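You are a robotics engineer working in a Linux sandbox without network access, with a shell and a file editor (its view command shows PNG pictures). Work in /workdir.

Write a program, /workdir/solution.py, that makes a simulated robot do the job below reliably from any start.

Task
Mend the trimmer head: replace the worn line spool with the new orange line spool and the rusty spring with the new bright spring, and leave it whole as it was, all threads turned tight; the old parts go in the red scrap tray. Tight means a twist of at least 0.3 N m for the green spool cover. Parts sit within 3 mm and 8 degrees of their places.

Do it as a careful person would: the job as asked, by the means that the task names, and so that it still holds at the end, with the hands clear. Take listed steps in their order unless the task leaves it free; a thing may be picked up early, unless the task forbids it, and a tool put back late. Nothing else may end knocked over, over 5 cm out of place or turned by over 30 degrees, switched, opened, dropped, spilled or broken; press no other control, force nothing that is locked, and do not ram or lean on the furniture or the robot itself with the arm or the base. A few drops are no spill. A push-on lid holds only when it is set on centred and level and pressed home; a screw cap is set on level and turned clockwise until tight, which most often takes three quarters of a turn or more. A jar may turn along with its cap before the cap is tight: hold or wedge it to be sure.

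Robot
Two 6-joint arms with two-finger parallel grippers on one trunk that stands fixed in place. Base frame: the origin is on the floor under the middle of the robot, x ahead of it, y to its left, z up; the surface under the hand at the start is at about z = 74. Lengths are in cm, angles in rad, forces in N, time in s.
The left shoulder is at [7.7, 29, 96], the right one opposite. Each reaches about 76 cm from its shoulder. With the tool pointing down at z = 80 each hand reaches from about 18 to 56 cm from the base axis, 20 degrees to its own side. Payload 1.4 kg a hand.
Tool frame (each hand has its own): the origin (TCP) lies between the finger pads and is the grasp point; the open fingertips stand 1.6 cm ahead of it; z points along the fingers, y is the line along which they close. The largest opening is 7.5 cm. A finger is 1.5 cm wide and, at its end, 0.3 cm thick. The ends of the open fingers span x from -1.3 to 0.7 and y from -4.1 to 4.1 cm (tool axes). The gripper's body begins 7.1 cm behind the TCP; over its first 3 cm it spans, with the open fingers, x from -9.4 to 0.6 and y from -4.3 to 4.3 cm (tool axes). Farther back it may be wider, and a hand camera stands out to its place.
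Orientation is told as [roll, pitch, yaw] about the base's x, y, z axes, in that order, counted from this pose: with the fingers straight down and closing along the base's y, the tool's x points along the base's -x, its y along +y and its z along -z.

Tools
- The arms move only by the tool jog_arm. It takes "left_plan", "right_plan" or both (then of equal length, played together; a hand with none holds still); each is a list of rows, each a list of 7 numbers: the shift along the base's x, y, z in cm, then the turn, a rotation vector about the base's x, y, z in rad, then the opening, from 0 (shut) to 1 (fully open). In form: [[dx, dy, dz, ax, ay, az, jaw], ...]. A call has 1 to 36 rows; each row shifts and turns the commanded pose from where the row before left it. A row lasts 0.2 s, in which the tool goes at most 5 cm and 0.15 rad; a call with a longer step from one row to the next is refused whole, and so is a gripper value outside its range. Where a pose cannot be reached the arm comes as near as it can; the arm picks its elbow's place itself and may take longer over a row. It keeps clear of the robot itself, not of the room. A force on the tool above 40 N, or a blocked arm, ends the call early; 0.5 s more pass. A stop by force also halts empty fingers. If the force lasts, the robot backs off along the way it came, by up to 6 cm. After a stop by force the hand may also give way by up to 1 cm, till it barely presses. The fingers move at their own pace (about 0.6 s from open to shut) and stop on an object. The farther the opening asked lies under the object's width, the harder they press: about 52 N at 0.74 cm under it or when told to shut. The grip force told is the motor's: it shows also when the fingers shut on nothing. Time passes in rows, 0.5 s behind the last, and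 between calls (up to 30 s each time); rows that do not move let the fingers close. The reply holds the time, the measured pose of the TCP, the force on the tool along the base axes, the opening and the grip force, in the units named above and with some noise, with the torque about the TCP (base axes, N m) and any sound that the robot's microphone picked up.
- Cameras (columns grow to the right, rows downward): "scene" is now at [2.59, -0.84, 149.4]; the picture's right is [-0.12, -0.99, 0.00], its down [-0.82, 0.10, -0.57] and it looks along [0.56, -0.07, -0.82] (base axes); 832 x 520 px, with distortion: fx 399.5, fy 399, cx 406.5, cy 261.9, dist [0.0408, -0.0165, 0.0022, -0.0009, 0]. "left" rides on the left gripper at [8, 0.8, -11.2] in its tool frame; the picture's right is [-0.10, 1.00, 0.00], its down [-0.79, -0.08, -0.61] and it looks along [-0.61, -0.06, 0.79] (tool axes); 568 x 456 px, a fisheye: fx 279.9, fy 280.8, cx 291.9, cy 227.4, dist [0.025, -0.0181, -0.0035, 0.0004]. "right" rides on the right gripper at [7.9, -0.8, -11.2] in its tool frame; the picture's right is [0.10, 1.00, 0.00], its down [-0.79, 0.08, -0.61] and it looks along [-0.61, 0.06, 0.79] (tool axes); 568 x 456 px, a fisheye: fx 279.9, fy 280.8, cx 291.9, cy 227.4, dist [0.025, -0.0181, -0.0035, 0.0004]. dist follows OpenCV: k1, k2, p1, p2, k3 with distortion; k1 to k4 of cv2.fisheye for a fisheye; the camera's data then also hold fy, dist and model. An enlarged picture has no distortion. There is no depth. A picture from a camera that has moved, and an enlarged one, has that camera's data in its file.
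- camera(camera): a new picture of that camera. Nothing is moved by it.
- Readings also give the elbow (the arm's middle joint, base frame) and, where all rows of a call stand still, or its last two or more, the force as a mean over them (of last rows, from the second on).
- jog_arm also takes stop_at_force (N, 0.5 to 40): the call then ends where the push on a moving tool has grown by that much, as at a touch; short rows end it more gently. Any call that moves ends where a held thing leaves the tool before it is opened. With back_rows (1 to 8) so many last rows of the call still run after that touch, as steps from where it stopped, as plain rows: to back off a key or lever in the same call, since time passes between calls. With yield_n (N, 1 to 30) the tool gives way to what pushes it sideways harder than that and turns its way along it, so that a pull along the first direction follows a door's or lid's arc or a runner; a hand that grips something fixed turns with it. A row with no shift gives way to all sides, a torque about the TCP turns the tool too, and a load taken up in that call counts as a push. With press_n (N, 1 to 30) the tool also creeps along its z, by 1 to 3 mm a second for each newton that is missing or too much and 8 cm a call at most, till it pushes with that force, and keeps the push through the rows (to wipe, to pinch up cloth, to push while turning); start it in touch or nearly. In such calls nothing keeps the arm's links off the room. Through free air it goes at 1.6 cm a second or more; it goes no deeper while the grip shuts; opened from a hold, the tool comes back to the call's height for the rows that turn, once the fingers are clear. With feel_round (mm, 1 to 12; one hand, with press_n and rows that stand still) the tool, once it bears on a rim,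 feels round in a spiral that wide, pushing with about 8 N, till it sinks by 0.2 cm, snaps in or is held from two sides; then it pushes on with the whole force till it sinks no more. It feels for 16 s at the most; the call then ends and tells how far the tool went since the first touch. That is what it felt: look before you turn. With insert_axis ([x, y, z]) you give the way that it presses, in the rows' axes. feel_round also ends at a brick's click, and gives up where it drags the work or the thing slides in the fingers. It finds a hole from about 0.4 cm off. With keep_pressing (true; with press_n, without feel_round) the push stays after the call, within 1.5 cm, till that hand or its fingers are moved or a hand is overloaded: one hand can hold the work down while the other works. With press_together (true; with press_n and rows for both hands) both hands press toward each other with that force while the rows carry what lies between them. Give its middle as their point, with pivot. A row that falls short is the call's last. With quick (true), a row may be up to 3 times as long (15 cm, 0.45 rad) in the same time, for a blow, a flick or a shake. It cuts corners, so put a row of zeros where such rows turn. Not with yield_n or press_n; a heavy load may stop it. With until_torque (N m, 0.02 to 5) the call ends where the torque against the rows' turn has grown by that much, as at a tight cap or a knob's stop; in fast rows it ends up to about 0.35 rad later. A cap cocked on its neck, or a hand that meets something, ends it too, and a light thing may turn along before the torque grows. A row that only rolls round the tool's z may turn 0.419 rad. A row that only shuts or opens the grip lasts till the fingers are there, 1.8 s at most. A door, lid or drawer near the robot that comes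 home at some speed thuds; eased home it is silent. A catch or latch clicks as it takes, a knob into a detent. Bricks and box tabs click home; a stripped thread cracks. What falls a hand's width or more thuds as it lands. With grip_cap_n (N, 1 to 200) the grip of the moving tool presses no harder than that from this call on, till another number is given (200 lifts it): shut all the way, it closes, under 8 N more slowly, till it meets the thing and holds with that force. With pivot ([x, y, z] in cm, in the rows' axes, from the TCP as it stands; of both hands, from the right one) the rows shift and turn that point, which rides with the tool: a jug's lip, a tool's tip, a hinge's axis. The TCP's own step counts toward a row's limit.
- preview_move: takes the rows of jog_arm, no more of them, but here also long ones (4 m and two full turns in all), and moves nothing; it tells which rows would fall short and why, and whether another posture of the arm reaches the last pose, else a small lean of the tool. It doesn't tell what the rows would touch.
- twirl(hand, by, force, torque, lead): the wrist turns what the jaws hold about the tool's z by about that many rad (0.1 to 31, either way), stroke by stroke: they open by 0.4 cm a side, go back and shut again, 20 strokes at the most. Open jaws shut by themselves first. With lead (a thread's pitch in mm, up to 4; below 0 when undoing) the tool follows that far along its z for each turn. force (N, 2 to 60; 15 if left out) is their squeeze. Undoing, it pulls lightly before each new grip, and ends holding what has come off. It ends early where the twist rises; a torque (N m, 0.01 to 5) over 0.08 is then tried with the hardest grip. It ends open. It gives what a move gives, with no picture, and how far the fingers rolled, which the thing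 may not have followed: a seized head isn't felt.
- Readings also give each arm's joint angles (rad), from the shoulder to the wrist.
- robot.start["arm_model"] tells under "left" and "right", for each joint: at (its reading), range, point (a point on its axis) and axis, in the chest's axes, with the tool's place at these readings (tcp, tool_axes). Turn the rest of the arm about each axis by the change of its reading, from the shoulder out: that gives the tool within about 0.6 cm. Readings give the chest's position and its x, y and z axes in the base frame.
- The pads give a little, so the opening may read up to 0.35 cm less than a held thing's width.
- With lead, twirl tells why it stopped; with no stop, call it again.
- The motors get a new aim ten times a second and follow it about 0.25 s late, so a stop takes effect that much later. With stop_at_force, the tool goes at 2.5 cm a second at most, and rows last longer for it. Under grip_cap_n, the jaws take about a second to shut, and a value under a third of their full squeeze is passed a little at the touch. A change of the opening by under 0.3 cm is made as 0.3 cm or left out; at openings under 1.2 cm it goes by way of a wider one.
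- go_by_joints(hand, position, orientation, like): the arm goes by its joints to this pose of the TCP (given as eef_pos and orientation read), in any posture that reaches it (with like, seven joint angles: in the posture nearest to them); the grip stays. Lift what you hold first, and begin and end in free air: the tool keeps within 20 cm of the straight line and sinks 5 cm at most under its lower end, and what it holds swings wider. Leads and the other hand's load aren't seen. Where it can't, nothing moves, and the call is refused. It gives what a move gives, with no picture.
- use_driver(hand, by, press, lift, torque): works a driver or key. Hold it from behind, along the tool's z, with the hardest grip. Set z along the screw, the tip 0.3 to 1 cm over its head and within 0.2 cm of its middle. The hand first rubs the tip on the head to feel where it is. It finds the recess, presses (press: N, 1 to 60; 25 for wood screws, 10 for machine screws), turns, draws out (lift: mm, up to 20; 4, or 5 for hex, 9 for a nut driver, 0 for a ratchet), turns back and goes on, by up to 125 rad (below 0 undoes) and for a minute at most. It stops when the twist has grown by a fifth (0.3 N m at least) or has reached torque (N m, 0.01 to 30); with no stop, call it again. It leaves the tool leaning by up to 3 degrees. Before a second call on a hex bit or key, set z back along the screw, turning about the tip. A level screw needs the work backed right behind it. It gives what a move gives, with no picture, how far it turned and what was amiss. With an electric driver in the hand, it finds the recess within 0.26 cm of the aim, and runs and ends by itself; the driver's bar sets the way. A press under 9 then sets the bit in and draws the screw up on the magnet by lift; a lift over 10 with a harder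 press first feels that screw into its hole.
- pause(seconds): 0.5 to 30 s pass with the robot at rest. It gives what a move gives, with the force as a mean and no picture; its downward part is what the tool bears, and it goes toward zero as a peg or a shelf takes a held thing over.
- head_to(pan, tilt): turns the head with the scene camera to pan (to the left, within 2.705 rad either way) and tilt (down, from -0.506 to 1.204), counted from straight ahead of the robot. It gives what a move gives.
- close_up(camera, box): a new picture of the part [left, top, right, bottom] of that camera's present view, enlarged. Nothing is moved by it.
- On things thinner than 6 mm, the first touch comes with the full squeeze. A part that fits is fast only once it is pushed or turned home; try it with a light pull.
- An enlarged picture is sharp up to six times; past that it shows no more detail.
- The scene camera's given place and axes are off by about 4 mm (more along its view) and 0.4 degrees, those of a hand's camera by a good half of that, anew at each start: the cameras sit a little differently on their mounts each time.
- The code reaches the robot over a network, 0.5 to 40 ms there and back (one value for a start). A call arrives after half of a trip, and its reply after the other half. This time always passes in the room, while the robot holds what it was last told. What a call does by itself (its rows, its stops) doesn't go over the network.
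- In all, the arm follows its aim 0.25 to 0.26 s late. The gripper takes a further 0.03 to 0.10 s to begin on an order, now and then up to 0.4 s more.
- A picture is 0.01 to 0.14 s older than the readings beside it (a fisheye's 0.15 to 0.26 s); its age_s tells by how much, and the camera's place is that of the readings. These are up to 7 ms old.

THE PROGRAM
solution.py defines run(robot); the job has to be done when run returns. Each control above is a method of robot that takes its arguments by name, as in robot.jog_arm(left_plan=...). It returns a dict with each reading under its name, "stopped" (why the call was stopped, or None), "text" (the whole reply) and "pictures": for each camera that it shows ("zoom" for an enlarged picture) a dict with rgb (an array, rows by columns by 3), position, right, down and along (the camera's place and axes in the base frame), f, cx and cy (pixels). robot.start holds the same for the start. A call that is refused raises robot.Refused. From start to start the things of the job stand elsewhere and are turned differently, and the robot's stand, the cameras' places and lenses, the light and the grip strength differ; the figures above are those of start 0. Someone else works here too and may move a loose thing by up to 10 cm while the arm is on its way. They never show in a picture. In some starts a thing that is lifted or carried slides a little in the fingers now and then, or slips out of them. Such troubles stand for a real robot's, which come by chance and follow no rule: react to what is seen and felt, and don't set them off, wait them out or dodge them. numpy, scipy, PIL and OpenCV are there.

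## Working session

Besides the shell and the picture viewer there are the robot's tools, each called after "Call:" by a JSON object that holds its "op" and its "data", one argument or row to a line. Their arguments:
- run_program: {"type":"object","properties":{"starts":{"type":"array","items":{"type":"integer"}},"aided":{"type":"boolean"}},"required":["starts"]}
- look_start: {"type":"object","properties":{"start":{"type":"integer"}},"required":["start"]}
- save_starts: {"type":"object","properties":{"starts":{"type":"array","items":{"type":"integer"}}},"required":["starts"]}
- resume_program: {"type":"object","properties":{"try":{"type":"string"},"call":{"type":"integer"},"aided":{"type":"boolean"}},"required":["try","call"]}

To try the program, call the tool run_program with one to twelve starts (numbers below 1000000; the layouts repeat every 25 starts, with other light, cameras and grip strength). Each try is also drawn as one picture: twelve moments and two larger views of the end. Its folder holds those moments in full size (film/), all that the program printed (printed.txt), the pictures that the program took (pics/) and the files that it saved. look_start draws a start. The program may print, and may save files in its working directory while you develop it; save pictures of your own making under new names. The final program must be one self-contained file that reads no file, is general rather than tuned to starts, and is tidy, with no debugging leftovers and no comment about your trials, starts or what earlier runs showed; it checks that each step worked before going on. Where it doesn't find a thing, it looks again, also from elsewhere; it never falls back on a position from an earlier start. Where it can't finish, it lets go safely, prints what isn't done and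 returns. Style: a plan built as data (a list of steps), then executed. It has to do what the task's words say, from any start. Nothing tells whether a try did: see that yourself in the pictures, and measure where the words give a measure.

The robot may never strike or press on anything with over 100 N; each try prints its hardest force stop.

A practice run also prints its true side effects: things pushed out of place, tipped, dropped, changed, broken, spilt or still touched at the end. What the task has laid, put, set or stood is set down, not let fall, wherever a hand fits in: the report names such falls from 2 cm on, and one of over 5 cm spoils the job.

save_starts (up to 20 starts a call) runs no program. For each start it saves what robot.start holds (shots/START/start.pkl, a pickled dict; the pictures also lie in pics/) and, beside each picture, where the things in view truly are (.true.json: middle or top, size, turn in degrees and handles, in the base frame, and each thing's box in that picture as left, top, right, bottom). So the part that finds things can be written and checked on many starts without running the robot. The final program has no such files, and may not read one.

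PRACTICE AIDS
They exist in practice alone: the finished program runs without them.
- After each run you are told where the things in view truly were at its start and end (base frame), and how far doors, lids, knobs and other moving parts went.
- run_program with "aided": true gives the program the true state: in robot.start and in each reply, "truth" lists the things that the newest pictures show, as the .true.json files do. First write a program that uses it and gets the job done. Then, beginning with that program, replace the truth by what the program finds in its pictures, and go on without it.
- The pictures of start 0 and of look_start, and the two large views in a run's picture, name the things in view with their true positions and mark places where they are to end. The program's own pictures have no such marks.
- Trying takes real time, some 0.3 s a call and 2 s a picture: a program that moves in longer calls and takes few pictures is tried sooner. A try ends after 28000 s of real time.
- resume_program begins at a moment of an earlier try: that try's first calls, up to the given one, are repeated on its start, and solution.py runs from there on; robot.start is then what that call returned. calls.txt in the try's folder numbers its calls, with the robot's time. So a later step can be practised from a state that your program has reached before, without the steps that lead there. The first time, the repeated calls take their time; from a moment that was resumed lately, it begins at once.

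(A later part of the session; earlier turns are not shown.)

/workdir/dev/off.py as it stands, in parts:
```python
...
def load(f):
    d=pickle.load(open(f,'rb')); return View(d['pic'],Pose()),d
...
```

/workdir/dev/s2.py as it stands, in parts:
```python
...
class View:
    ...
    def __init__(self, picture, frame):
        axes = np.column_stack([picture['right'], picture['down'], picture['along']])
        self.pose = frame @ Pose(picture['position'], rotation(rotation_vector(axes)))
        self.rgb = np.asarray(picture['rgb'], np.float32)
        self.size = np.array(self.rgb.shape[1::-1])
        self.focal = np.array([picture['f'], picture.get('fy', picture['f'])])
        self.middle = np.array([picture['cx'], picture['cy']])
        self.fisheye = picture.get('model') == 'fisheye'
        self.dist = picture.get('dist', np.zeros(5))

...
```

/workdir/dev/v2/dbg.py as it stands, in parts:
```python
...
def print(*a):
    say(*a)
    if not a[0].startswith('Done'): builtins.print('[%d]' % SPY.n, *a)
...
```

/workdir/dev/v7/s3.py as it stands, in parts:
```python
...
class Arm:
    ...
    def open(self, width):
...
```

Call:
{"op": "run_program", "data": {
  "starts": [200,201,202,203,204,205,206,207,208,209,210,224],
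  "aided": false
}}

```text
start 200: the program ran to its end; ended at 862 s after 574 calls; force stops 0; side effects: none; picture: runs/040_start200/film.png
truly, at the start (base frame, cm): bright spring middle [48.6, 27.4, 75.4], turned 79.0 degrees; orange line spool middle [62.1, 15.1, 76.9], turned 174.0 degrees; green spool cover middle [51.0, 3.0, 80.2], turned -90.0 degrees; worn line spool middle [51.0, 3.0, 80.1], turned -90.0 degrees; trimmer scrap top [54.5, -35.0, 74.4], turned -90.0 degrees; red scrap tray middle [54.5, -35.0, 75.5], turned -90.0 degrees
truly, at the end (base frame, cm): orange line spool middle [51.0, 2.9, 80.1], turned 158.0 degrees; green spool cover middle [51.0, 3.0, 80.2], turned -35.0 degrees; worn line spool middle [54.2, -32.2, 77.3], turned -128.0 degrees; rusty spring middle [56.9, -40.1, 75.8], turned -138.0 degrees; trimmer scrap top [54.5, -35.0, 74.4], turned -90.0 degrees; red scrap tray middle [54.5, -35.0, 75.5], turned -90.0 degrees
Done: find the head, the tray and the new parts
Done: unscrew the cover and set it aside
Done: put the worn spool in the scrap tray
Done: put the rusty spring in the scrap tray
Done: set the bright spring on its post
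Done: set the orange spool over the spring
Done: set the cover on and screw it tight
Done: take the hands away and look the work over

start 201: the program ran to its end; ended at 866 s after 582 calls; force stops 0; side effects: none; picture: runs/040_start201/film.png
truly, at the start (base frame, cm): bright spring middle [45.1, 21.1, 75.4], turned -151.0 degrees; orange line spool middle [43.1, 29.8, 76.9], turned -113.0 degrees; green spool cover middle [51.0, 3.0, 80.2], turned -90.0 degrees; worn line spool middle [51.0, 3.0, 80.1], turned -90.0 degrees; trimmer scrap top [54.5, -35.0, 74.4], turned -90.0 degrees; leaflet middle [69.2, 3.4, 87.3], turned -87.0 degrees
truly, at the end (base frame, cm): bright spring middle [51.0, 3.0, 78.6], turned -168.0 degrees; orange line spool middle [51.0, 3.1, 80.1], turned -143.0 degrees; green spool cover middle [51.0, 3.0, 80.2], turned -55.0 degrees; worn line spool middle [53.9, -32.1, 77.3], turned -128.0 degrees; rusty spring middle [55.7, -40.3, 75.8], turned -133.0 degrees; trimmer scrap top [54.5, -35.0, 74.4], turned -90.0 degrees; red scrap tray middle [54.5, -35.0, 75.5], turned -90.0 degrees
Done: find the head, the tray and the new parts
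Done: unscrew the cover and set it aside
Done: put the worn spool in the scrap tray
Done: put the rusty spring in the scrap tray
Done: set the bright spring on its post
Done: set the orange spool over the spring
Done: set the cover on and screw it tight
Done: take the hands away and look the work over

start 202: the program ran to its end; ended at 868 s after 592 calls; force stops 0; side effects: none; picture: runs/040_start202/film.png
truly, at the start (base frame, cm): bright spring middle [44.1, 13.5, 75.4], turned 8.0 degrees; orange line spool middle [50.6, 36.4, 76.9], turned -78.0 degrees; green spool cover middle [51.0, 3.0, 80.2], turned -90.0 degrees; worn line spool middle [51.0, 3.0, 80.1], turned -90.0 degrees; trimmer scrap top [54.5, -35.0, 74.4], turned -90.0 degrees; red scrap tray middle [54.5, -35.0, 75.5], turned -90.0 degrees
truly, at the end (base frame, cm): bright spring middle [51.0, 3.0, 78.6], turned 5.0 degrees; orange line spool middle [51.0, 3.1, 80.1], turned -117.0 degrees; green spool cover middle [51.0, 3.0, 80.2], turned -84.0 degrees; worn line spool middle [53.8, -32.2, 77.3], turned -128.0 degrees; rusty spring middle [56.8, -40.2, 75.8], turned -137.0 degrees; trimmer scrap top [54.5, -35.0, 74.4], turned -90.0 degrees; red scrap tray middle [54.5, -35.0, 75.5], turned -90.0 degrees
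Done: find the head, the tray and the new parts
Done: unscrew the cover and set it aside
Done: put the worn spool in the scrap tray
Done: put the rusty spring in the scrap tray
Done: set the bright spring on its post
Done: set the orange spool over the spring
Done: set the cover on and screw it tight
Done: take the hands away and look the work over

start 203: the program ran to its end; ended at 813 s after 548 calls; force stops 0; side effects: none; picture: runs/040_start203/film.png
truly, at the start (base frame, cm): bright spring middle [51.3, 22.0, 75.4], turned 81.0 degrees; orange line spool middle [45.8, 29.6, 76.9], turned -85.0 degrees; green spool cover middle [51.0, 3.0, 80.2], turned -90.0 degrees; worn line spool middle [51.0, 3.0, 80.1], turned -90.0 degrees; trimmer scrap top [54.5, -35.0, 74.4], turned -90.0 degrees
truly, at the end (base frame, cm): bright spring middle [51.0, 3.0, 78.6], turned 61.0 degrees; orange line spool middle [51.0, 3.0, 80.1], turned -115.0 degrees; green spool cover middle [51.0, 3.0, 80.2], turned -74.0 degrees; worn line spool middle [53.9, -32.0, 77.3], turned -128.0 degrees; rusty spring middle [56.5, -39.8, 75.8], turned -138.0 degrees; trimmer scrap top [54.5, -35.0, 74.4], turned -90.0 degrees; red scrap tray middle [54.5, -35.0, 75.5], turned -90.0 degrees
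Done: find the head, the tray and the new parts
Done: unscrew the cover and set it aside
Done: put the worn spool in the scrap tray
Done: put the rusty spring in the scrap tray
Done: set the bright spring on its post
Done: set the orange spool over the spring
Done: set the cover on and screw it tight
Done: take the hands away and look the work over

start 204: the program ran to its end; ended at 794 s after 533 calls; force stops 0; side effects: none; picture: runs/040_start204/film.png
truly, at the start (base frame, cm): bright spring middle [50.2, 47.2, 75.4], turned 24.0 degrees; orange line spool middle [40.1, 18.5, 76.9], turned -143.0 degrees; green spool cover middle [51.0, 13.0, 80.2], turned -90.0 degrees; worn line spool middle [51.0, 13.0, 80.1], turned -90.0 degrees; trimmer scrap top [54.5, -25.0, 74.4], turned -90.0 degrees; red scrap tray middle [54.5, -25.0, 75.5], turned -90.0 degrees
truly, at the end (base frame, cm): orange line spool middle [51.1, 13.0, 80.1], turned -145.0 degrees; green spool cover middle [51.0, 13.0, 80.2], turned -153.0 degrees; worn line spool middle [54.4, -22.2, 77.3], turned -124.0 degrees; rusty spring middle [57.4, -30.4, 75.8], turned -136.0 degrees; trimmer scrap top [54.5, -25.0, 74.4], turned -90.0 degrees
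Done: find the head, the tray and the new parts
Done: unscrew the cover and set it aside
Done: put the worn spool in the scrap tray
Done: put the rusty spring in the scrap tray
Done: set the bright spring on its post
Done: set the orange spool over the spring
Done: set the cover on and screw it tight
Done: take the hands away and look the work over

start 205: the program ran to its end; ended at 887 s after 603 calls; force stops 0; side effects: none; picture: runs/040_start205/film.png
truly, at the start (base frame, cm): bright spring middle [63.3, 28.4, 75.4], turned 150.0 degrees; orange line spool middle [42.0, 16.5, 76.9], turned 169.0 degrees; green spool cover middle [51.0, 3.0, 80.2], turned -90.0 degrees; worn line spool middle [51.0, 3.0, 80.1], turned -90.0 degrees; trimmer scrap top [54.5, -35.0, 74.4], turned -90.0 degrees; red scrap tray middle [54.5, -35.0, 75.5], turned -90.0 degrees
truly, at the end (base frame, cm): bright spring middle [51.0, 3.0, 78.6], turned 120.0 degrees; orange line spool middle [51.0, 2.9, 80.1], turned 160.0 degrees; green spool cover middle [51.0, 3.0, 80.2], turned -44.0 degrees; worn line spool middle [54.0, -32.0, 77.3], turned -128.0 degrees; rusty spring middle [52.9, -40.1, 75.8], turned -139.0 degrees; trimmer scrap top [54.5, -35.0, 74.4], turned -90.0 degrees
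Done: find the head, the tray and the new parts
Done: unscrew the cover and set it aside
Done: put the worn spool in the scrap tray
Done: put the rusty spring in the scrap tray
Done: set the bright spring on its post
Done: set the orange spool over the spring
Done: set the cover on and screw it tight
Done: take the hands away and look the work over

start 206: the program ran to its end; ended at 816 s after 556 calls; force stops 0; side effects: none; picture: runs/040_start206/film.png
truly, at the start (base frame, cm): bright spring middle [54.5, 13.4, 75.4], turned -54.0 degrees; orange line spool middle [55.4, 27.1, 76.9], turned -1.0 degrees; green spool cover middle [51.0, -7.0, 80.2], turned -90.0 degrees; worn line spool middle [51.0, -7.0, 80.1], turned -90.0 degrees; trimmer scrap top [54.5, -45.0, 74.4], turned -90.0 degrees; red scrap tray middle [54.5, -45.0, 75.5], turned -90.0 degrees
truly, at the end (base frame, cm): bright spring middle [51.0, -7.0, 78.6], turned -75.0 degrees; orange line spool middle [51.1, -7.0, 80.1], turned -38.0 degrees; green spool cover middle [51.0, -7.0, 80.2], turned -11.0 degrees; worn line spool middle [53.8, -41.9, 77.3], turned -132.0 degrees; rusty spring middle [56.6, -49.8, 75.8], turned -137.0 degrees; trimmer scrap top [54.5, -45.0, 74.4], turned -90.0 degrees; red scrap tray middle [54.5, -45.0, 75.5], turned -90.0 degrees
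Done: find the head, the tray and the new parts
Done: unscrew the cover and set it aside
Done: put the worn spool in the scrap tray
Done: put the rusty spring in the scrap tray
Done: set the bright spring on its post
Done: set the orange spool over the spring
Done: set the cover on and screw it tight
Done: take the hands away and look the work over

start 207: the program ran to its end; ended at 863 s after 586 calls; force stops 0; side effects: none; picture: runs/040_start207/film.png
truly, at the start (base frame, cm): bright spring middle [58.3, 29.4, 75.4], turned 130.0 degrees; orange line spool middle [35.1, 37.0, 76.9], turned -112.0 degrees; green spool cover middle [51.0, 3.0, 80.2], turned -90.0 degrees; worn line spool middle [51.0, 3.0, 80.1], turned -90.0 degrees; trimmer scrap top [54.5, -35.0, 74.4], turned -90.0 degrees
truly, at the end (base frame, cm): orange line spool middle [51.0, 2.9, 80.1], turned -156.0 degrees; green spool cover middle [51.0, 3.0, 80.2], turned -111.0 degrees; worn line spool middle [53.7, -32.1, 77.3], turned -130.0 degrees; rusty spring middle [55.9, -40.1, 75.8], turned -145.0 degrees; trimmer scrap top [54.5, -35.0, 74.4], turned -90.0 degrees; red scrap tray middle [54.5, -35.0, 75.5], turned -90.0 degrees
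Done: find the head, the tray and the new parts
Done: unscrew the cover and set it aside
Done: put the worn spool in the scrap tray
Done: put the rusty spring in the scrap tray
Done: set the bright spring on its post
Done: set the orange spool over the spring
Done: set the cover on and screw it tight
Done: take the hands away and look the work over

start 208: the program ran to its end; ended at 931 s after 625 calls; force stops 0; side effects: none; picture: runs/040_start208/film.png
truly, at the start (base frame, cm): bright spring middle [45.5, 16.7, 75.4], turned -89.0 degrees; orange line spool middle [72.1, 34.7, 76.9], turned -39.0 degrees; green spool cover middle [51.0, 3.0, 80.2], turned -90.0 degrees; worn line spool middle [51.0, 3.0, 80.1], turned -90.0 degrees; trimmer scrap top [54.5, -35.0, 74.4], turned -90.0 degrees
truly, at the end (base frame, cm): bright spring middle [50.9, 3.0, 78.6], turned -101.0 degrees; orange line spool middle [51.0, 2.9, 80.1], turned -84.0 degrees; green spool cover middle [51.0, 3.0, 80.2], turned -72.0 degrees; worn line spool middle [53.9, -32.1, 77.3], turned -129.0 degrees; rusty spring middle [56.8, -40.1, 75.8], turned -139.0 degrees; trimmer scrap top [54.5, -35.0, 74.4], turned -90.0 degrees; red scrap tray middle [54.5, -35.0, 75.5], turned -90.0 degrees
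Done: find the head, the tray and the new parts
Done: unscrew the cover and set it aside
Done: put the worn spool in the scrap tray
Done: put the rusty spring in the scrap tray
Done: set the bright spring on its post
Trouble in "set the orange spool over the spring": the left hand does not see the orange spool where it was
Done: set the orange spool over the spring
Done: set the cover on and screw it tight
Done: take the hands away and look the work over

start 209: the program ran to its end; ended at 838 s after 551 calls; force stops 0; side effects: none; picture: runs/040_start209/film.png
truly, at the start (base frame, cm): bright spring middle [50.0, 46.2, 75.4], turned 130.0 degrees; orange line spool middle [36.3, 19.2, 76.9], turned -44.0 degrees; green spool cover middle [51.0, 13.0, 80.2], turned -90.0 degrees; worn line spool middle [51.0, 13.0, 80.1], turned -90.0 degrees; trimmer scrap top [54.5, -25.0, 74.4], turned -90.0 degrees; red scrap tray middle [54.5, -25.0, 75.5], turned -90.0 degrees
truly, at the end (base frame, cm): orange line spool middle [50.9, 13.0, 80.1], turned -45.0 degrees; green spool cover middle [51.0, 13.0, 80.2], turned -29.0 degrees; worn line spool middle [54.2, -22.3, 77.3], turned -125.0 degrees; rusty spring middle [56.8, -30.3, 75.8], turned -135.0 degrees; trimmer scrap top [54.5, -25.0, 74.4], turned -90.0 degrees
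Done: find the head, the tray and the new parts
Done: unscrew the cover and set it aside
Done: put the worn spool in the scrap tray
Done: put the rusty spring in the scrap tray
Done: set the bright spring on its post
Done: set the orange spool over the spring
Done: set the cover on and screw it tight
Done: take the hands away and look the work over

start 210: the program ran to its end; ended at 871 s after 585 calls; force stops 0; side effects: none; picture: runs/040_start210/film.png
truly, at the start (base frame, cm): bright spring middle [45.3, 31.9, 75.4], turned 120.0 degrees; orange line spool middle [36.9, 16.3, 76.9], turned 158.0 degrees; green spool cover middle [51.0, 3.0, 80.2], turned -90.0 degrees; worn line spool middle [51.0, 3.0, 80.1], turned -90.0 degrees; trimmer scrap top [54.5, -35.0, 74.4], turned -90.0 degrees
truly, at the end (base frame, cm): orange line spool middle [51.0, 2.9, 80.1], turned 152.0 degrees; green spool cover middle [51.0, 3.0, 80.2], turned -32.0 degrees; worn line spool middle [54.0, -32.3, 77.3], turned -127.0 degrees; rusty spring middle [56.7, -39.8, 75.8], turned -133.0 degrees; trimmer scrap top [54.5, -35.0, 74.4], turned -90.0 degrees; red scrap tray middle [54.5, -35.0, 75.5], turned -90.0 degrees
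Done: find the head, the tray and the new parts
Done: unscrew the cover and set it aside
Done: put the worn spool in the scrap tray
Done: put the rusty spring in the scrap tray
Done: set the bright spring on its post
Done: set the orange spool over the spring
Done: set the cover on and screw it tight
Done: take the hands away and look the work over

start 224: the program ran to its end; ended at 810 s after 546 calls; force stops 0; side effects: none; picture: runs/040_start224/film.png
truly, at the start (base frame, cm): bright spring middle [43.4, 11.3, 75.4], turned 124.0 degrees; orange line spool middle [53.2, 20.9, 76.9], turned -60.0 degrees; green spool cover middle [51.0, -7.0, 80.2], turned -90.0 degrees; worn line spool middle [51.0, -7.0, 80.1], turned -90.0 degrees; trimmer scrap top [54.5, -45.0, 74.4], turned -90.0 degrees; red scrap tray middle [54.5, -45.0, 75.5], turned -90.0 degrees
truly, at the end (base frame, cm): bright spring middle [50.9, -7.0, 78.6], turned 102.0 degrees; orange line spool middle [50.9, -7.1, 80.1], turned -86.0 degrees; green spool cover middle [51.0, -7.0, 80.2], turned -161.0 degrees; worn line spool middle [53.6, -42.0, 77.3], turned -130.0 degrees; rusty spring middle [56.5, -50.0, 75.8], turned -137.0 degrees; trimmer scrap top [54.5, -45.0, 74.4], turned -90.0 degrees; red scrap tray middle [54.5, -45.0, 75.5], turned -90.0 degrees
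Done: find the head, the tray and the new parts
Done: unscrew the cover and set it aside
Done: put the worn spool in the scrap tray
Done: put the rusty spring in the scrap tray
Done: set the bright spring on its post
Done: set the orange spool over the spring
Done: set the cover on and screw it tight
Done: take the hands away and look the work over
```

```bash
cd /workdir; md5sum solution.py; ls runs/040_start200 runs/040_start200/film; ls runs/040_start200/pics | wc -l; ls runs/040_start200/pics | tail -60 | tr '\n' ' '; echo; tail -40 runs/040_start200/calls.txt | cut -c1-220
```

```text
79247c75166ff0ee62a31a3ec32d51e8  solution.py
runs/040_start200:
calls.txt
film
film.png
pics
printed.txt
solution.py

runs/040_start200/film:
00_0s.png
01_15s.png
02_50s.png
03_102s.png
04_165s.png
05_230s.png
06_341s.png
07_429s.png
08_519s.png
09_625s.png
10_731s.png
11_862s.png
200
393_zoom.json 393_zoom.png 395_zoom.json 395_zoom.png 401_zoom.json 401_zoom.png 403_zoom.json 403_zoom.png 412_zoom.json 412_zoom.png 417_zoom.json 417_zoom.png 418_zoom.json 418_zoom.png 419_scene.json 419_scene.png 426_zoom.json 426_zoom.png 429_zoom.json 429_zoom.png 442_zoom.json 442_zoom.png 444_zoom.json 444_zoom.png 451_zoom.json 451_zoom.png 453_zoom.json 453_zoom.png 458_zoom.json 458_zoom.png 460_zoom.json 460_zoom.png 469_zoom.json 469_zoom.png 473_zoom.json 473_zoom.png 479_zoom.json 479_zoom.png 503_zoom.json 503_zoom.png 523_zoom.json 523_zoom.png 543_zoom.json 543_zoom.png 566_zoom.json 566_zoom.png 589_zoom.json 589_zoom.png 613_zoom.json 613_zoom.png 621_zoom.json 621_zoom.png 622_zoom.json 622_zoom.png 623_zoom.json 623_zoom.png 624_zoom.json 624_zoom.png 625_zoom.json 625_zoom.png 
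535 806.3 s go_by_joints
536 808.2 s jog_arm
537 814.4 s jog_arm
538 815.4 s pause
539 815.4 s close_up
540 817.5 s jog_arm
541 818.5 s jog_arm
542 819.4 s jog_arm
543 820.3 s jog_arm
544 821.2 s jog_arm
545 823.4 s jog_arm
546 825.1 s jog_arm
547 826.8 s jog_arm
548 828.6 s jog_arm
549 830.3 s jog_arm
550 832.0 s jog_arm
551 833.8 s jog_arm
552 835.5 s jog_arm
553 837.2 s jog_arm
554 838.5 s jog_arm
555 839.9 s jog_arm
556 841.2 s jog_arm
557 842.5 s jog_arm
558 843.5 s jog_arm
559 844.6 s jog_arm
560 845.3 s go_by_joints
561 847.2 s jog_arm
562 848.2 s pause
563 848.2 s close_up
564 849.5 s pause
565 850.2 s go_by_joints
566 851.2 s pause
567 852.0 s go_by_joints
568 854.1 s jog_arm
569 860.9 s jog_arm
570 860.9 s close_up
571 861.2 s close_up
572 861.4 s close_up
573 861.7 s close_up
574 862.1 s close_up
```

View /workdir/runs/040_start200/film.png

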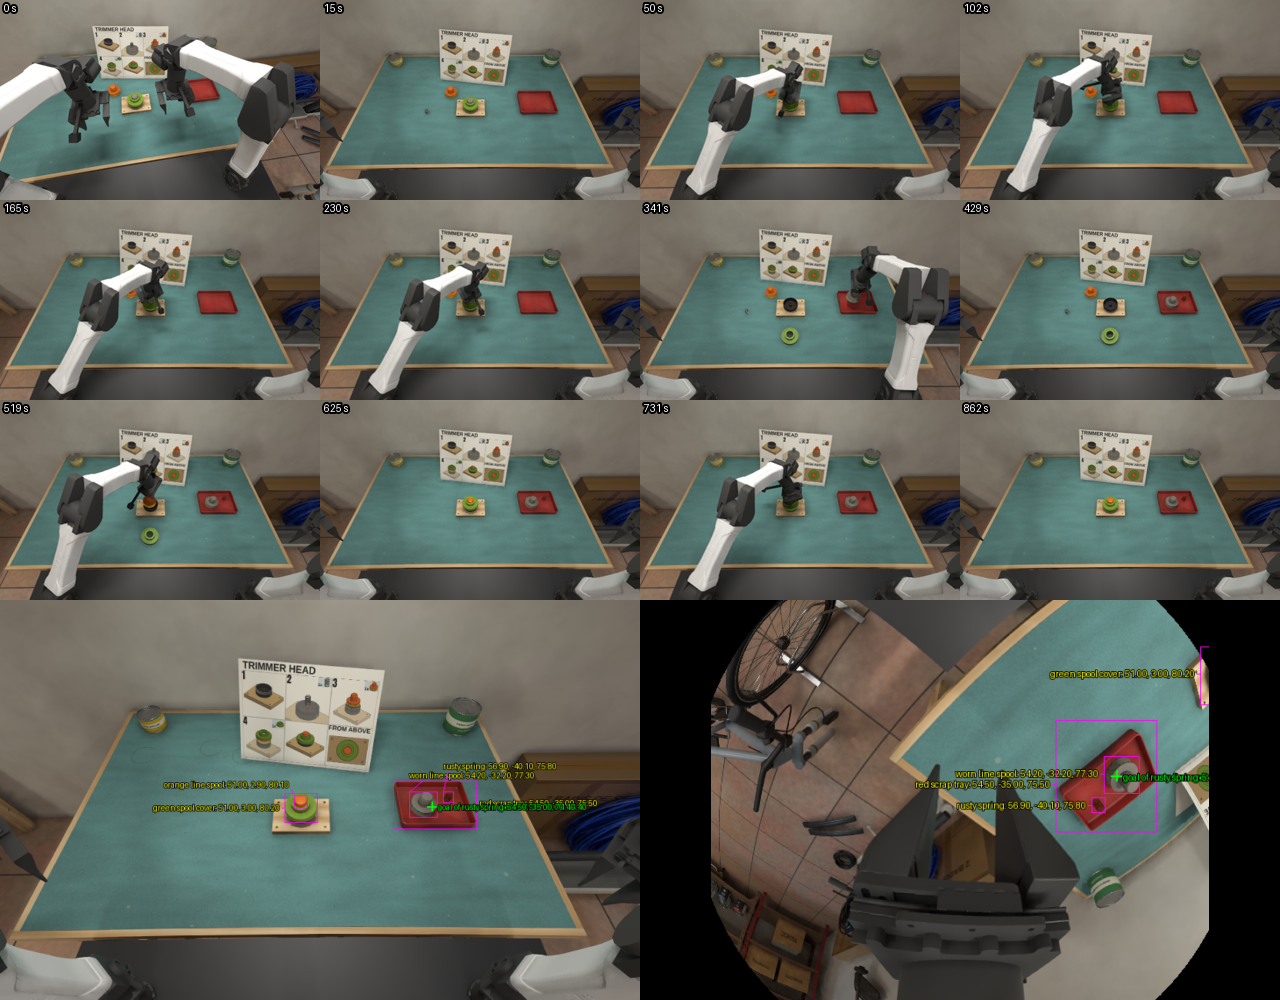

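```bash
cd /workdir; cat > dev/t35.py <<'E'
import glob, json, sys, numpy as np, cv2
tiles=[]
for run in sorted(glob.glob('runs/%s_start*' % sys.argv[1])):
    picks=[]
    for j in sorted(glob.glob(run+'/pics/*_zoom.json'), key=lambda s:int(s.split('/')[-1].split('_')[0])):
        d=json.load(open(j)); p=np.array(d['position']); a=np.array(d['along'])
        if p[2]<130: continue
        hit=p+a*(78.6-p[2])/a[2]
        im=cv2.imread(j[:-5]+'.png')
        half=np.linalg.norm(hit-p)*im.shape[1]/2/d['f']
        if abs(hit[0]-51)<2 and min(abs(hit[1]-y) for y in (-7,3,13))<2 and half<5: picks.append((j,im))
    j,im=picks[-1]
    im=cv2.resize(im,(300,300)); cv2.putText(im,run[-3:]+' #'+j.split('/')[-1][:3],(5,22),0,0.7,(0,255,255),2); tiles.append(im)
while len(tiles)%4: tiles.append(0*tiles[0])
cv2.imwrite('/tmp/springs_%s.png' % sys.argv[1],np.vstack([np.hstack(tiles[k:k+4]) for k in range(0,len(tiles),4)]))
E
python3 dev/t35.py 040; cat runs/040_start208/printed.txt
```

```text
Done: find the head, the tray and the new parts
Done: unscrew the cover and set it aside
Done: put the worn spool in the scrap tray
Done: put the rusty spring in the scrap tray
Done: set the bright spring on its post
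Trouble in "set the orange spool over the spring": the left hand does not see the orange spool where it was
Done: set the orange spool over the spring
Done: set the cover on and screw it tight
Done: take the hands away and look the work overTraceback (most recent call last):
  File "/workdir/dev/t35.py", line 12, in <module>
    j,im=picks[-1]
         ~~~~~^^^^
IndexError: list index out of range
```

View /tmp/springs_040.png

```text
The path /tmp/springs_040.png does not exist. Please provide a valid path.
```

```bash
cd /workdir; cat runs/040_start200/pics/621_zoom.json | head -c 900; echo; python3 - <<'E'
import glob, json, numpy as np, cv2
for j in sorted(glob.glob('/workdir/runs/040_start200/pics/*_zoom.json'))[40:70]:
    d=json.load(open(j)); print(j[-13:], {k:(np.round(v,2).tolist() if not isinstance(v,str) else v) for k,v in d.items() if k in ('position','along','f','pos','fx')})
E
```

```text
{"position": [2.73, -0.01, 149.53], "right": [-0.0019, -1.0, 0.0], "down": [-0.8138, 0.0015, -0.5812], "along": [0.5812, -0.0011, -0.8138], "f": 1643.0, "cx": -213.1, "cy": 249.0, "age_s": 0.05}
333_zoom.json {'position': [37.28, 28.65, 86.66], 'along': [0.82, -0.11, -0.56], 'f': 1104.2}
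343_zoom.json {'position': [41.8, 9.99, 91.83], 'along': [0.68, -0.5, -0.54], 'f': 413.5}
345_zoom.json {'position': [41.8, 9.98, 91.83], 'along': [0.68, -0.5, -0.54], 'f': 1000.0}
351_zoom.json {'position': [41.83, 9.54, 90.3], 'along': [0.67, -0.49, -0.55], 'f': 380.3}
353_zoom.json {'position': [41.82, 9.53, 90.3], 'along': [0.67, -0.49, -0.55], 'f': 991.1}
365_zoom.json {'position': [2.73, -0.01, 149.53], 'along': [0.58, -0.0, -0.81], 'f': 5621.2}
370_zoom.json {'position': [2.73, -0.01, 149.53], 'along': [0.58, -0.0, -0.81], 'f': 3859.8}
371_zoom.json {'position': [2.73, -0.01, 149.53], 'along': [0.58, -0.0, -0.81], 'f': 5785.4}
372_zoom.json {'position': [2.73, -0.01, 149.53], 'along': [0.58, -0.0, -0.81], 'f': 2835.4}
379_zoom.json {'position': [50.12, 19.08, 90.75], 'along': [0.84, -0.3, -0.46], 'f': 607.5}
382_zoom.json {'position': [50.14, 18.97, 88.28], 'along': [0.84, -0.3, -0.44], 'f': 634.5}
393_zoom.json {'position': [40.63, 10.18, 94.14], 'along': [0.72, -0.52, -0.46], 'f': 466.4}
395_zoom.json {'position': [40.63, 10.17, 94.15], 'along': [0.72, -0.52, -0.46], 'f': 588.9}
401_zoom.json {'position': [40.97, 10.09, 92.48], 'along': [0.73, -0.53, -0.43], 'f': 431.1}
403_zoom.json {'position': [40.98, 10.09, 92.5], 'along': [0.73, -0.53, -0.43], 'f': 577.0}
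412_zoom.json {'position': [2.73, -0.01, 149.53], 'along': [0.58, -0.0, -0.81], 'f': 3356.6}
417_zoom.json {'position': [2.73, -0.01, 149.53], 'along': [0.58, -0.0, -0.81], 'f': 2835.4}
418_zoom.json {'position': [2.73, -0.01, 149.53], 'along': [0.58, -0.0, -0.81], 'f': 3356.6}
426_zoom.json {'position': [26.41, 11.74, 90.5], 'along': [0.56, -0.63, -0.54], 'f': 539.5}
429_zoom.json {'position': [26.21, 11.76, 87.84], 'along': [0.55, -0.62, -0.56], 'f': 551.6}
442_zoom.json {'position': [41.67, 9.44, 95.8], 'along': [0.69, -0.49, -0.53], 'f': 483.5}
444_zoom.json {'position': [41.67, 9.43, 95.79], 'along': [0.69, -0.49, -0.53], 'f': 503.9}
451_zoom.json {'position': [41.47, 9.79, 93.98], 'along': [0.67, -0.49, -0.56], 'f': 452.8}
453_zoom.json {'position': [41.47, 9.79, 93.97], 'along': [0.67, -0.49, -0.56], 'f': 506.6}
458_zoom.json {'position': [41.79, 9.76, 94.13], 'along': [0.67, -0.49, -0.56], 'f': 452.8}
460_zoom.json {'position': [41.81, 9.76, 94.14], 'along': [0.67, -0.49, -0.56], 'f': 505.5}
469_zoom.json {'position': [2.73, -0.01, 149.53], 'along': [0.58, -0.0, -0.81], 'f': 2972.9}
473_zoom.json {'position': [41.28, 10.09, 94.64], 'along': [0.7, -0.51, -0.5], 'f': 466.6}
479_zoom.json {'position': [40.07, -2.06, 91.93], 'along': [0.79, 0.35, -0.49], 'f': 421.5}
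503_zoom.json {'position': [39.98, -2.25, 92.13], 'along': [0.79, 0.36, -0.5], 'f': 421.2}
```

```bash
cd /workdir; cat > dev/t35.py <<'E'
import glob, json, sys, numpy as np, cv2
tiles=[]
for run in sorted(glob.glob('runs/%s_start*' % sys.argv[1])):
    js=sorted(glob.glob(run+'/pics/*_zoom.json'), key=lambda s:int(s.split('/')[-1].split('_')[0]))
    ds=[json.load(open(j)) for j in js]; last=None
    for k,(j,d) in enumerate(zip(js,ds)):
        p=np.array(d['position'])
        if p[2]<130: continue
        im=cv2.imread(j[:-5]+'.png'); h,w=im.shape[:2]
        a=np.array(d['along'])+np.array(d['right'])*(w/2-d['cx'])/d['f']+np.array(d['down'])*(h/2-d['cy'])/d['f']
        hit=p+a*(78.6-p[2])/a[2]; half=np.linalg.norm(hit-p)*w/2/d['f']
        if abs(hit[0]-51)<2 and min(abs(hit[1]-y) for y in (-7,3,13))<2 and half<5: last=k
    k=last
    while ds[k]['position'][2]>130: k+=1
    while ds[k]['position'][2]<130: k+=1
    for n in (last,k-1):
        im=cv2.resize(cv2.imread(js[n][:-5]+'.png'),(250,250)); cv2.putText(im,run[-3:]+' #'+js[n].split('/')[-1][:3],(5,22),0,0.7,(0,255,255),2); tiles.append(im)
while len(tiles)%6: tiles.append(0*tiles[0])
cv2.imwrite('/tmp/springs_%s.png' % sys.argv[1],np.vstack([np.hstack(tiles[k:k+6]) for k in range(0,len(tiles),6)]))
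E
python3 dev/t35.py 040
```

```text
Traceback (most recent call last):
  File "/workdir/dev/t35.py", line 14, in <module>
    while ds[k]['position'][2]>130: k+=1
          ~~^^^
TypeError: list indices must be integers or slices, not NoneType
```

View /tmp/springs_040.png

```text
The path /tmp/springs_040.png does not exist. Please provide a valid path.
```

```bash
cd /workdir; md5sum solution.py; python3 - <<'E'
import glob, json, numpy as np, cv2
for j in sorted(glob.glob('/workdir/runs/040_start200/pics/*_zoom.json')):
    d=json.load(open(j)); p=np.array(d['position'])
    if p[2]<130: continue
    im=cv2.imread(j[:-5]+'.png'); h,w=im.shape[:2]
    a=np.array(d['along'])+np.array(d['right'])*(w/2-d['cx'])/d['f']+np.array(d['down'])*(h/2-d['cy'])/d['f']
    hit=p+a*(78.6-p[2])/a[2]; half=np.linalg.norm(hit-p)*w/2/d['f']
    print(j[-13:], w,h, hit.round(1), round(half,1))
E
```

```text
79247c75166ff0ee62a31a3ec32d51e8  solution.py
013_zoom.json 832 518 [49.   3.1 78.6] 19.3
015_zoom.json 832 518 [ 52.9 -33.6  78.6] 23.6
017_zoom.json 832 518 [50.3  3.4 78.6] 12.3
019_zoom.json 832 518 [59.8 14.8 78.6] 10.3
021_zoom.json 832 518 [46.  26.5 78.6] 6.1
026_zoom.json 832 518 [52.2  3.3 78.6] 12.3
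214_zoom.json 832 518 [32.8  3.  78.6] 11.3
219_zoom.json 832 518 [ 52.7 -33.3  78.6] 23.5
220_zoom.json 832 518 [52.1  3.3 78.6] 10.7
221_zoom.json 832 518 [32.8  3.1 78.6] 11.3
223_zoom.json 832 518 [60.7 15.1 78.6] 10.0
224_zoom.json 832 518 [46.6 26.5 78.6] 5.9
269_zoom.json 832 518 [ 52.7 -33.3  78.6] 23.5
270_zoom.json 832 518 [ 52.9 -31.3  78.6] 10.1
275_zoom.json 832 518 [ 52.7 -33.3  78.6] 23.5
276_zoom.json 832 518 [51.1  3.3 78.6] 6.4
277_zoom.json 832 518 [32.8  3.1 78.6] 11.3
278_zoom.json 832 518 [60.7 15.1 78.6] 10.0
279_zoom.json 832 518 [46.6 26.5 78.6] 5.9
315_zoom.json 832 518 [ 52.7 -33.3  78.6] 23.5
316_zoom.json 832 518 [ 54.7 -38.3  78.6] 6.3
321_zoom.json 832 518 [46.6 26.5 78.6] 5.9
322_zoom.json 832 518 [32.8  3.1 78.6] 11.3
323_zoom.json 832 518 [60.7 15.1 78.6] 10.0
365_zoom.json 832 518 [51.1  3.3 78.6] 6.4
370_zoom.json 832 518 [60.7 15.1 78.6] 10.0
371_zoom.json 832 518 [51.   3.3 78.6] 6.2
372_zoom.json 832 518 [32.8  3.1 78.6] 11.3
412_zoom.json 832 518 [52.1  3.3 78.6] 10.7
417_zoom.json 832 518 [32.8  3.1 78.6] 11.3
418_zoom.json 832 518 [52.1  3.3 78.6] 10.7
469_zoom.json 832 518 [52.6  3.3 78.6] 12.1
621_zoom.json 832 518 [ 52.7 -33.3  78.6] 23.5
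622_zoom.json 832 518 [ 53.5 -31.3  78.6] 10.2
623_zoom.json 832 518 [ 52.7 -33.3  78.6] 23.5
624_zoom.json 832 518 [ 55.1 -38.4  78.6] 6.3
625_zoom.json 832 518 [52.6  3.3 78.6] 12.1
```

```bash
cd /workdir; sed -i "s/half<5/half<7.5/; s/cv2.resize(cv2.imread(js\[n\]\[:-5\]+'.png'),(250,250))/cv2.resize((lambda a: a[:, (a.shape[1]-a.shape[0])\/\/2:][:, :a.shape[0]])(cv2.imread(js[n][:-5]+'.png')),(250,250))/" dev/t35.py && python3 dev/t35.py 040 && ls -la /tmp/springs_040.png
```

```text
-rw-r--r-- 1 agent agent 2245753 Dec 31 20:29 /tmp/springs_040.png
```

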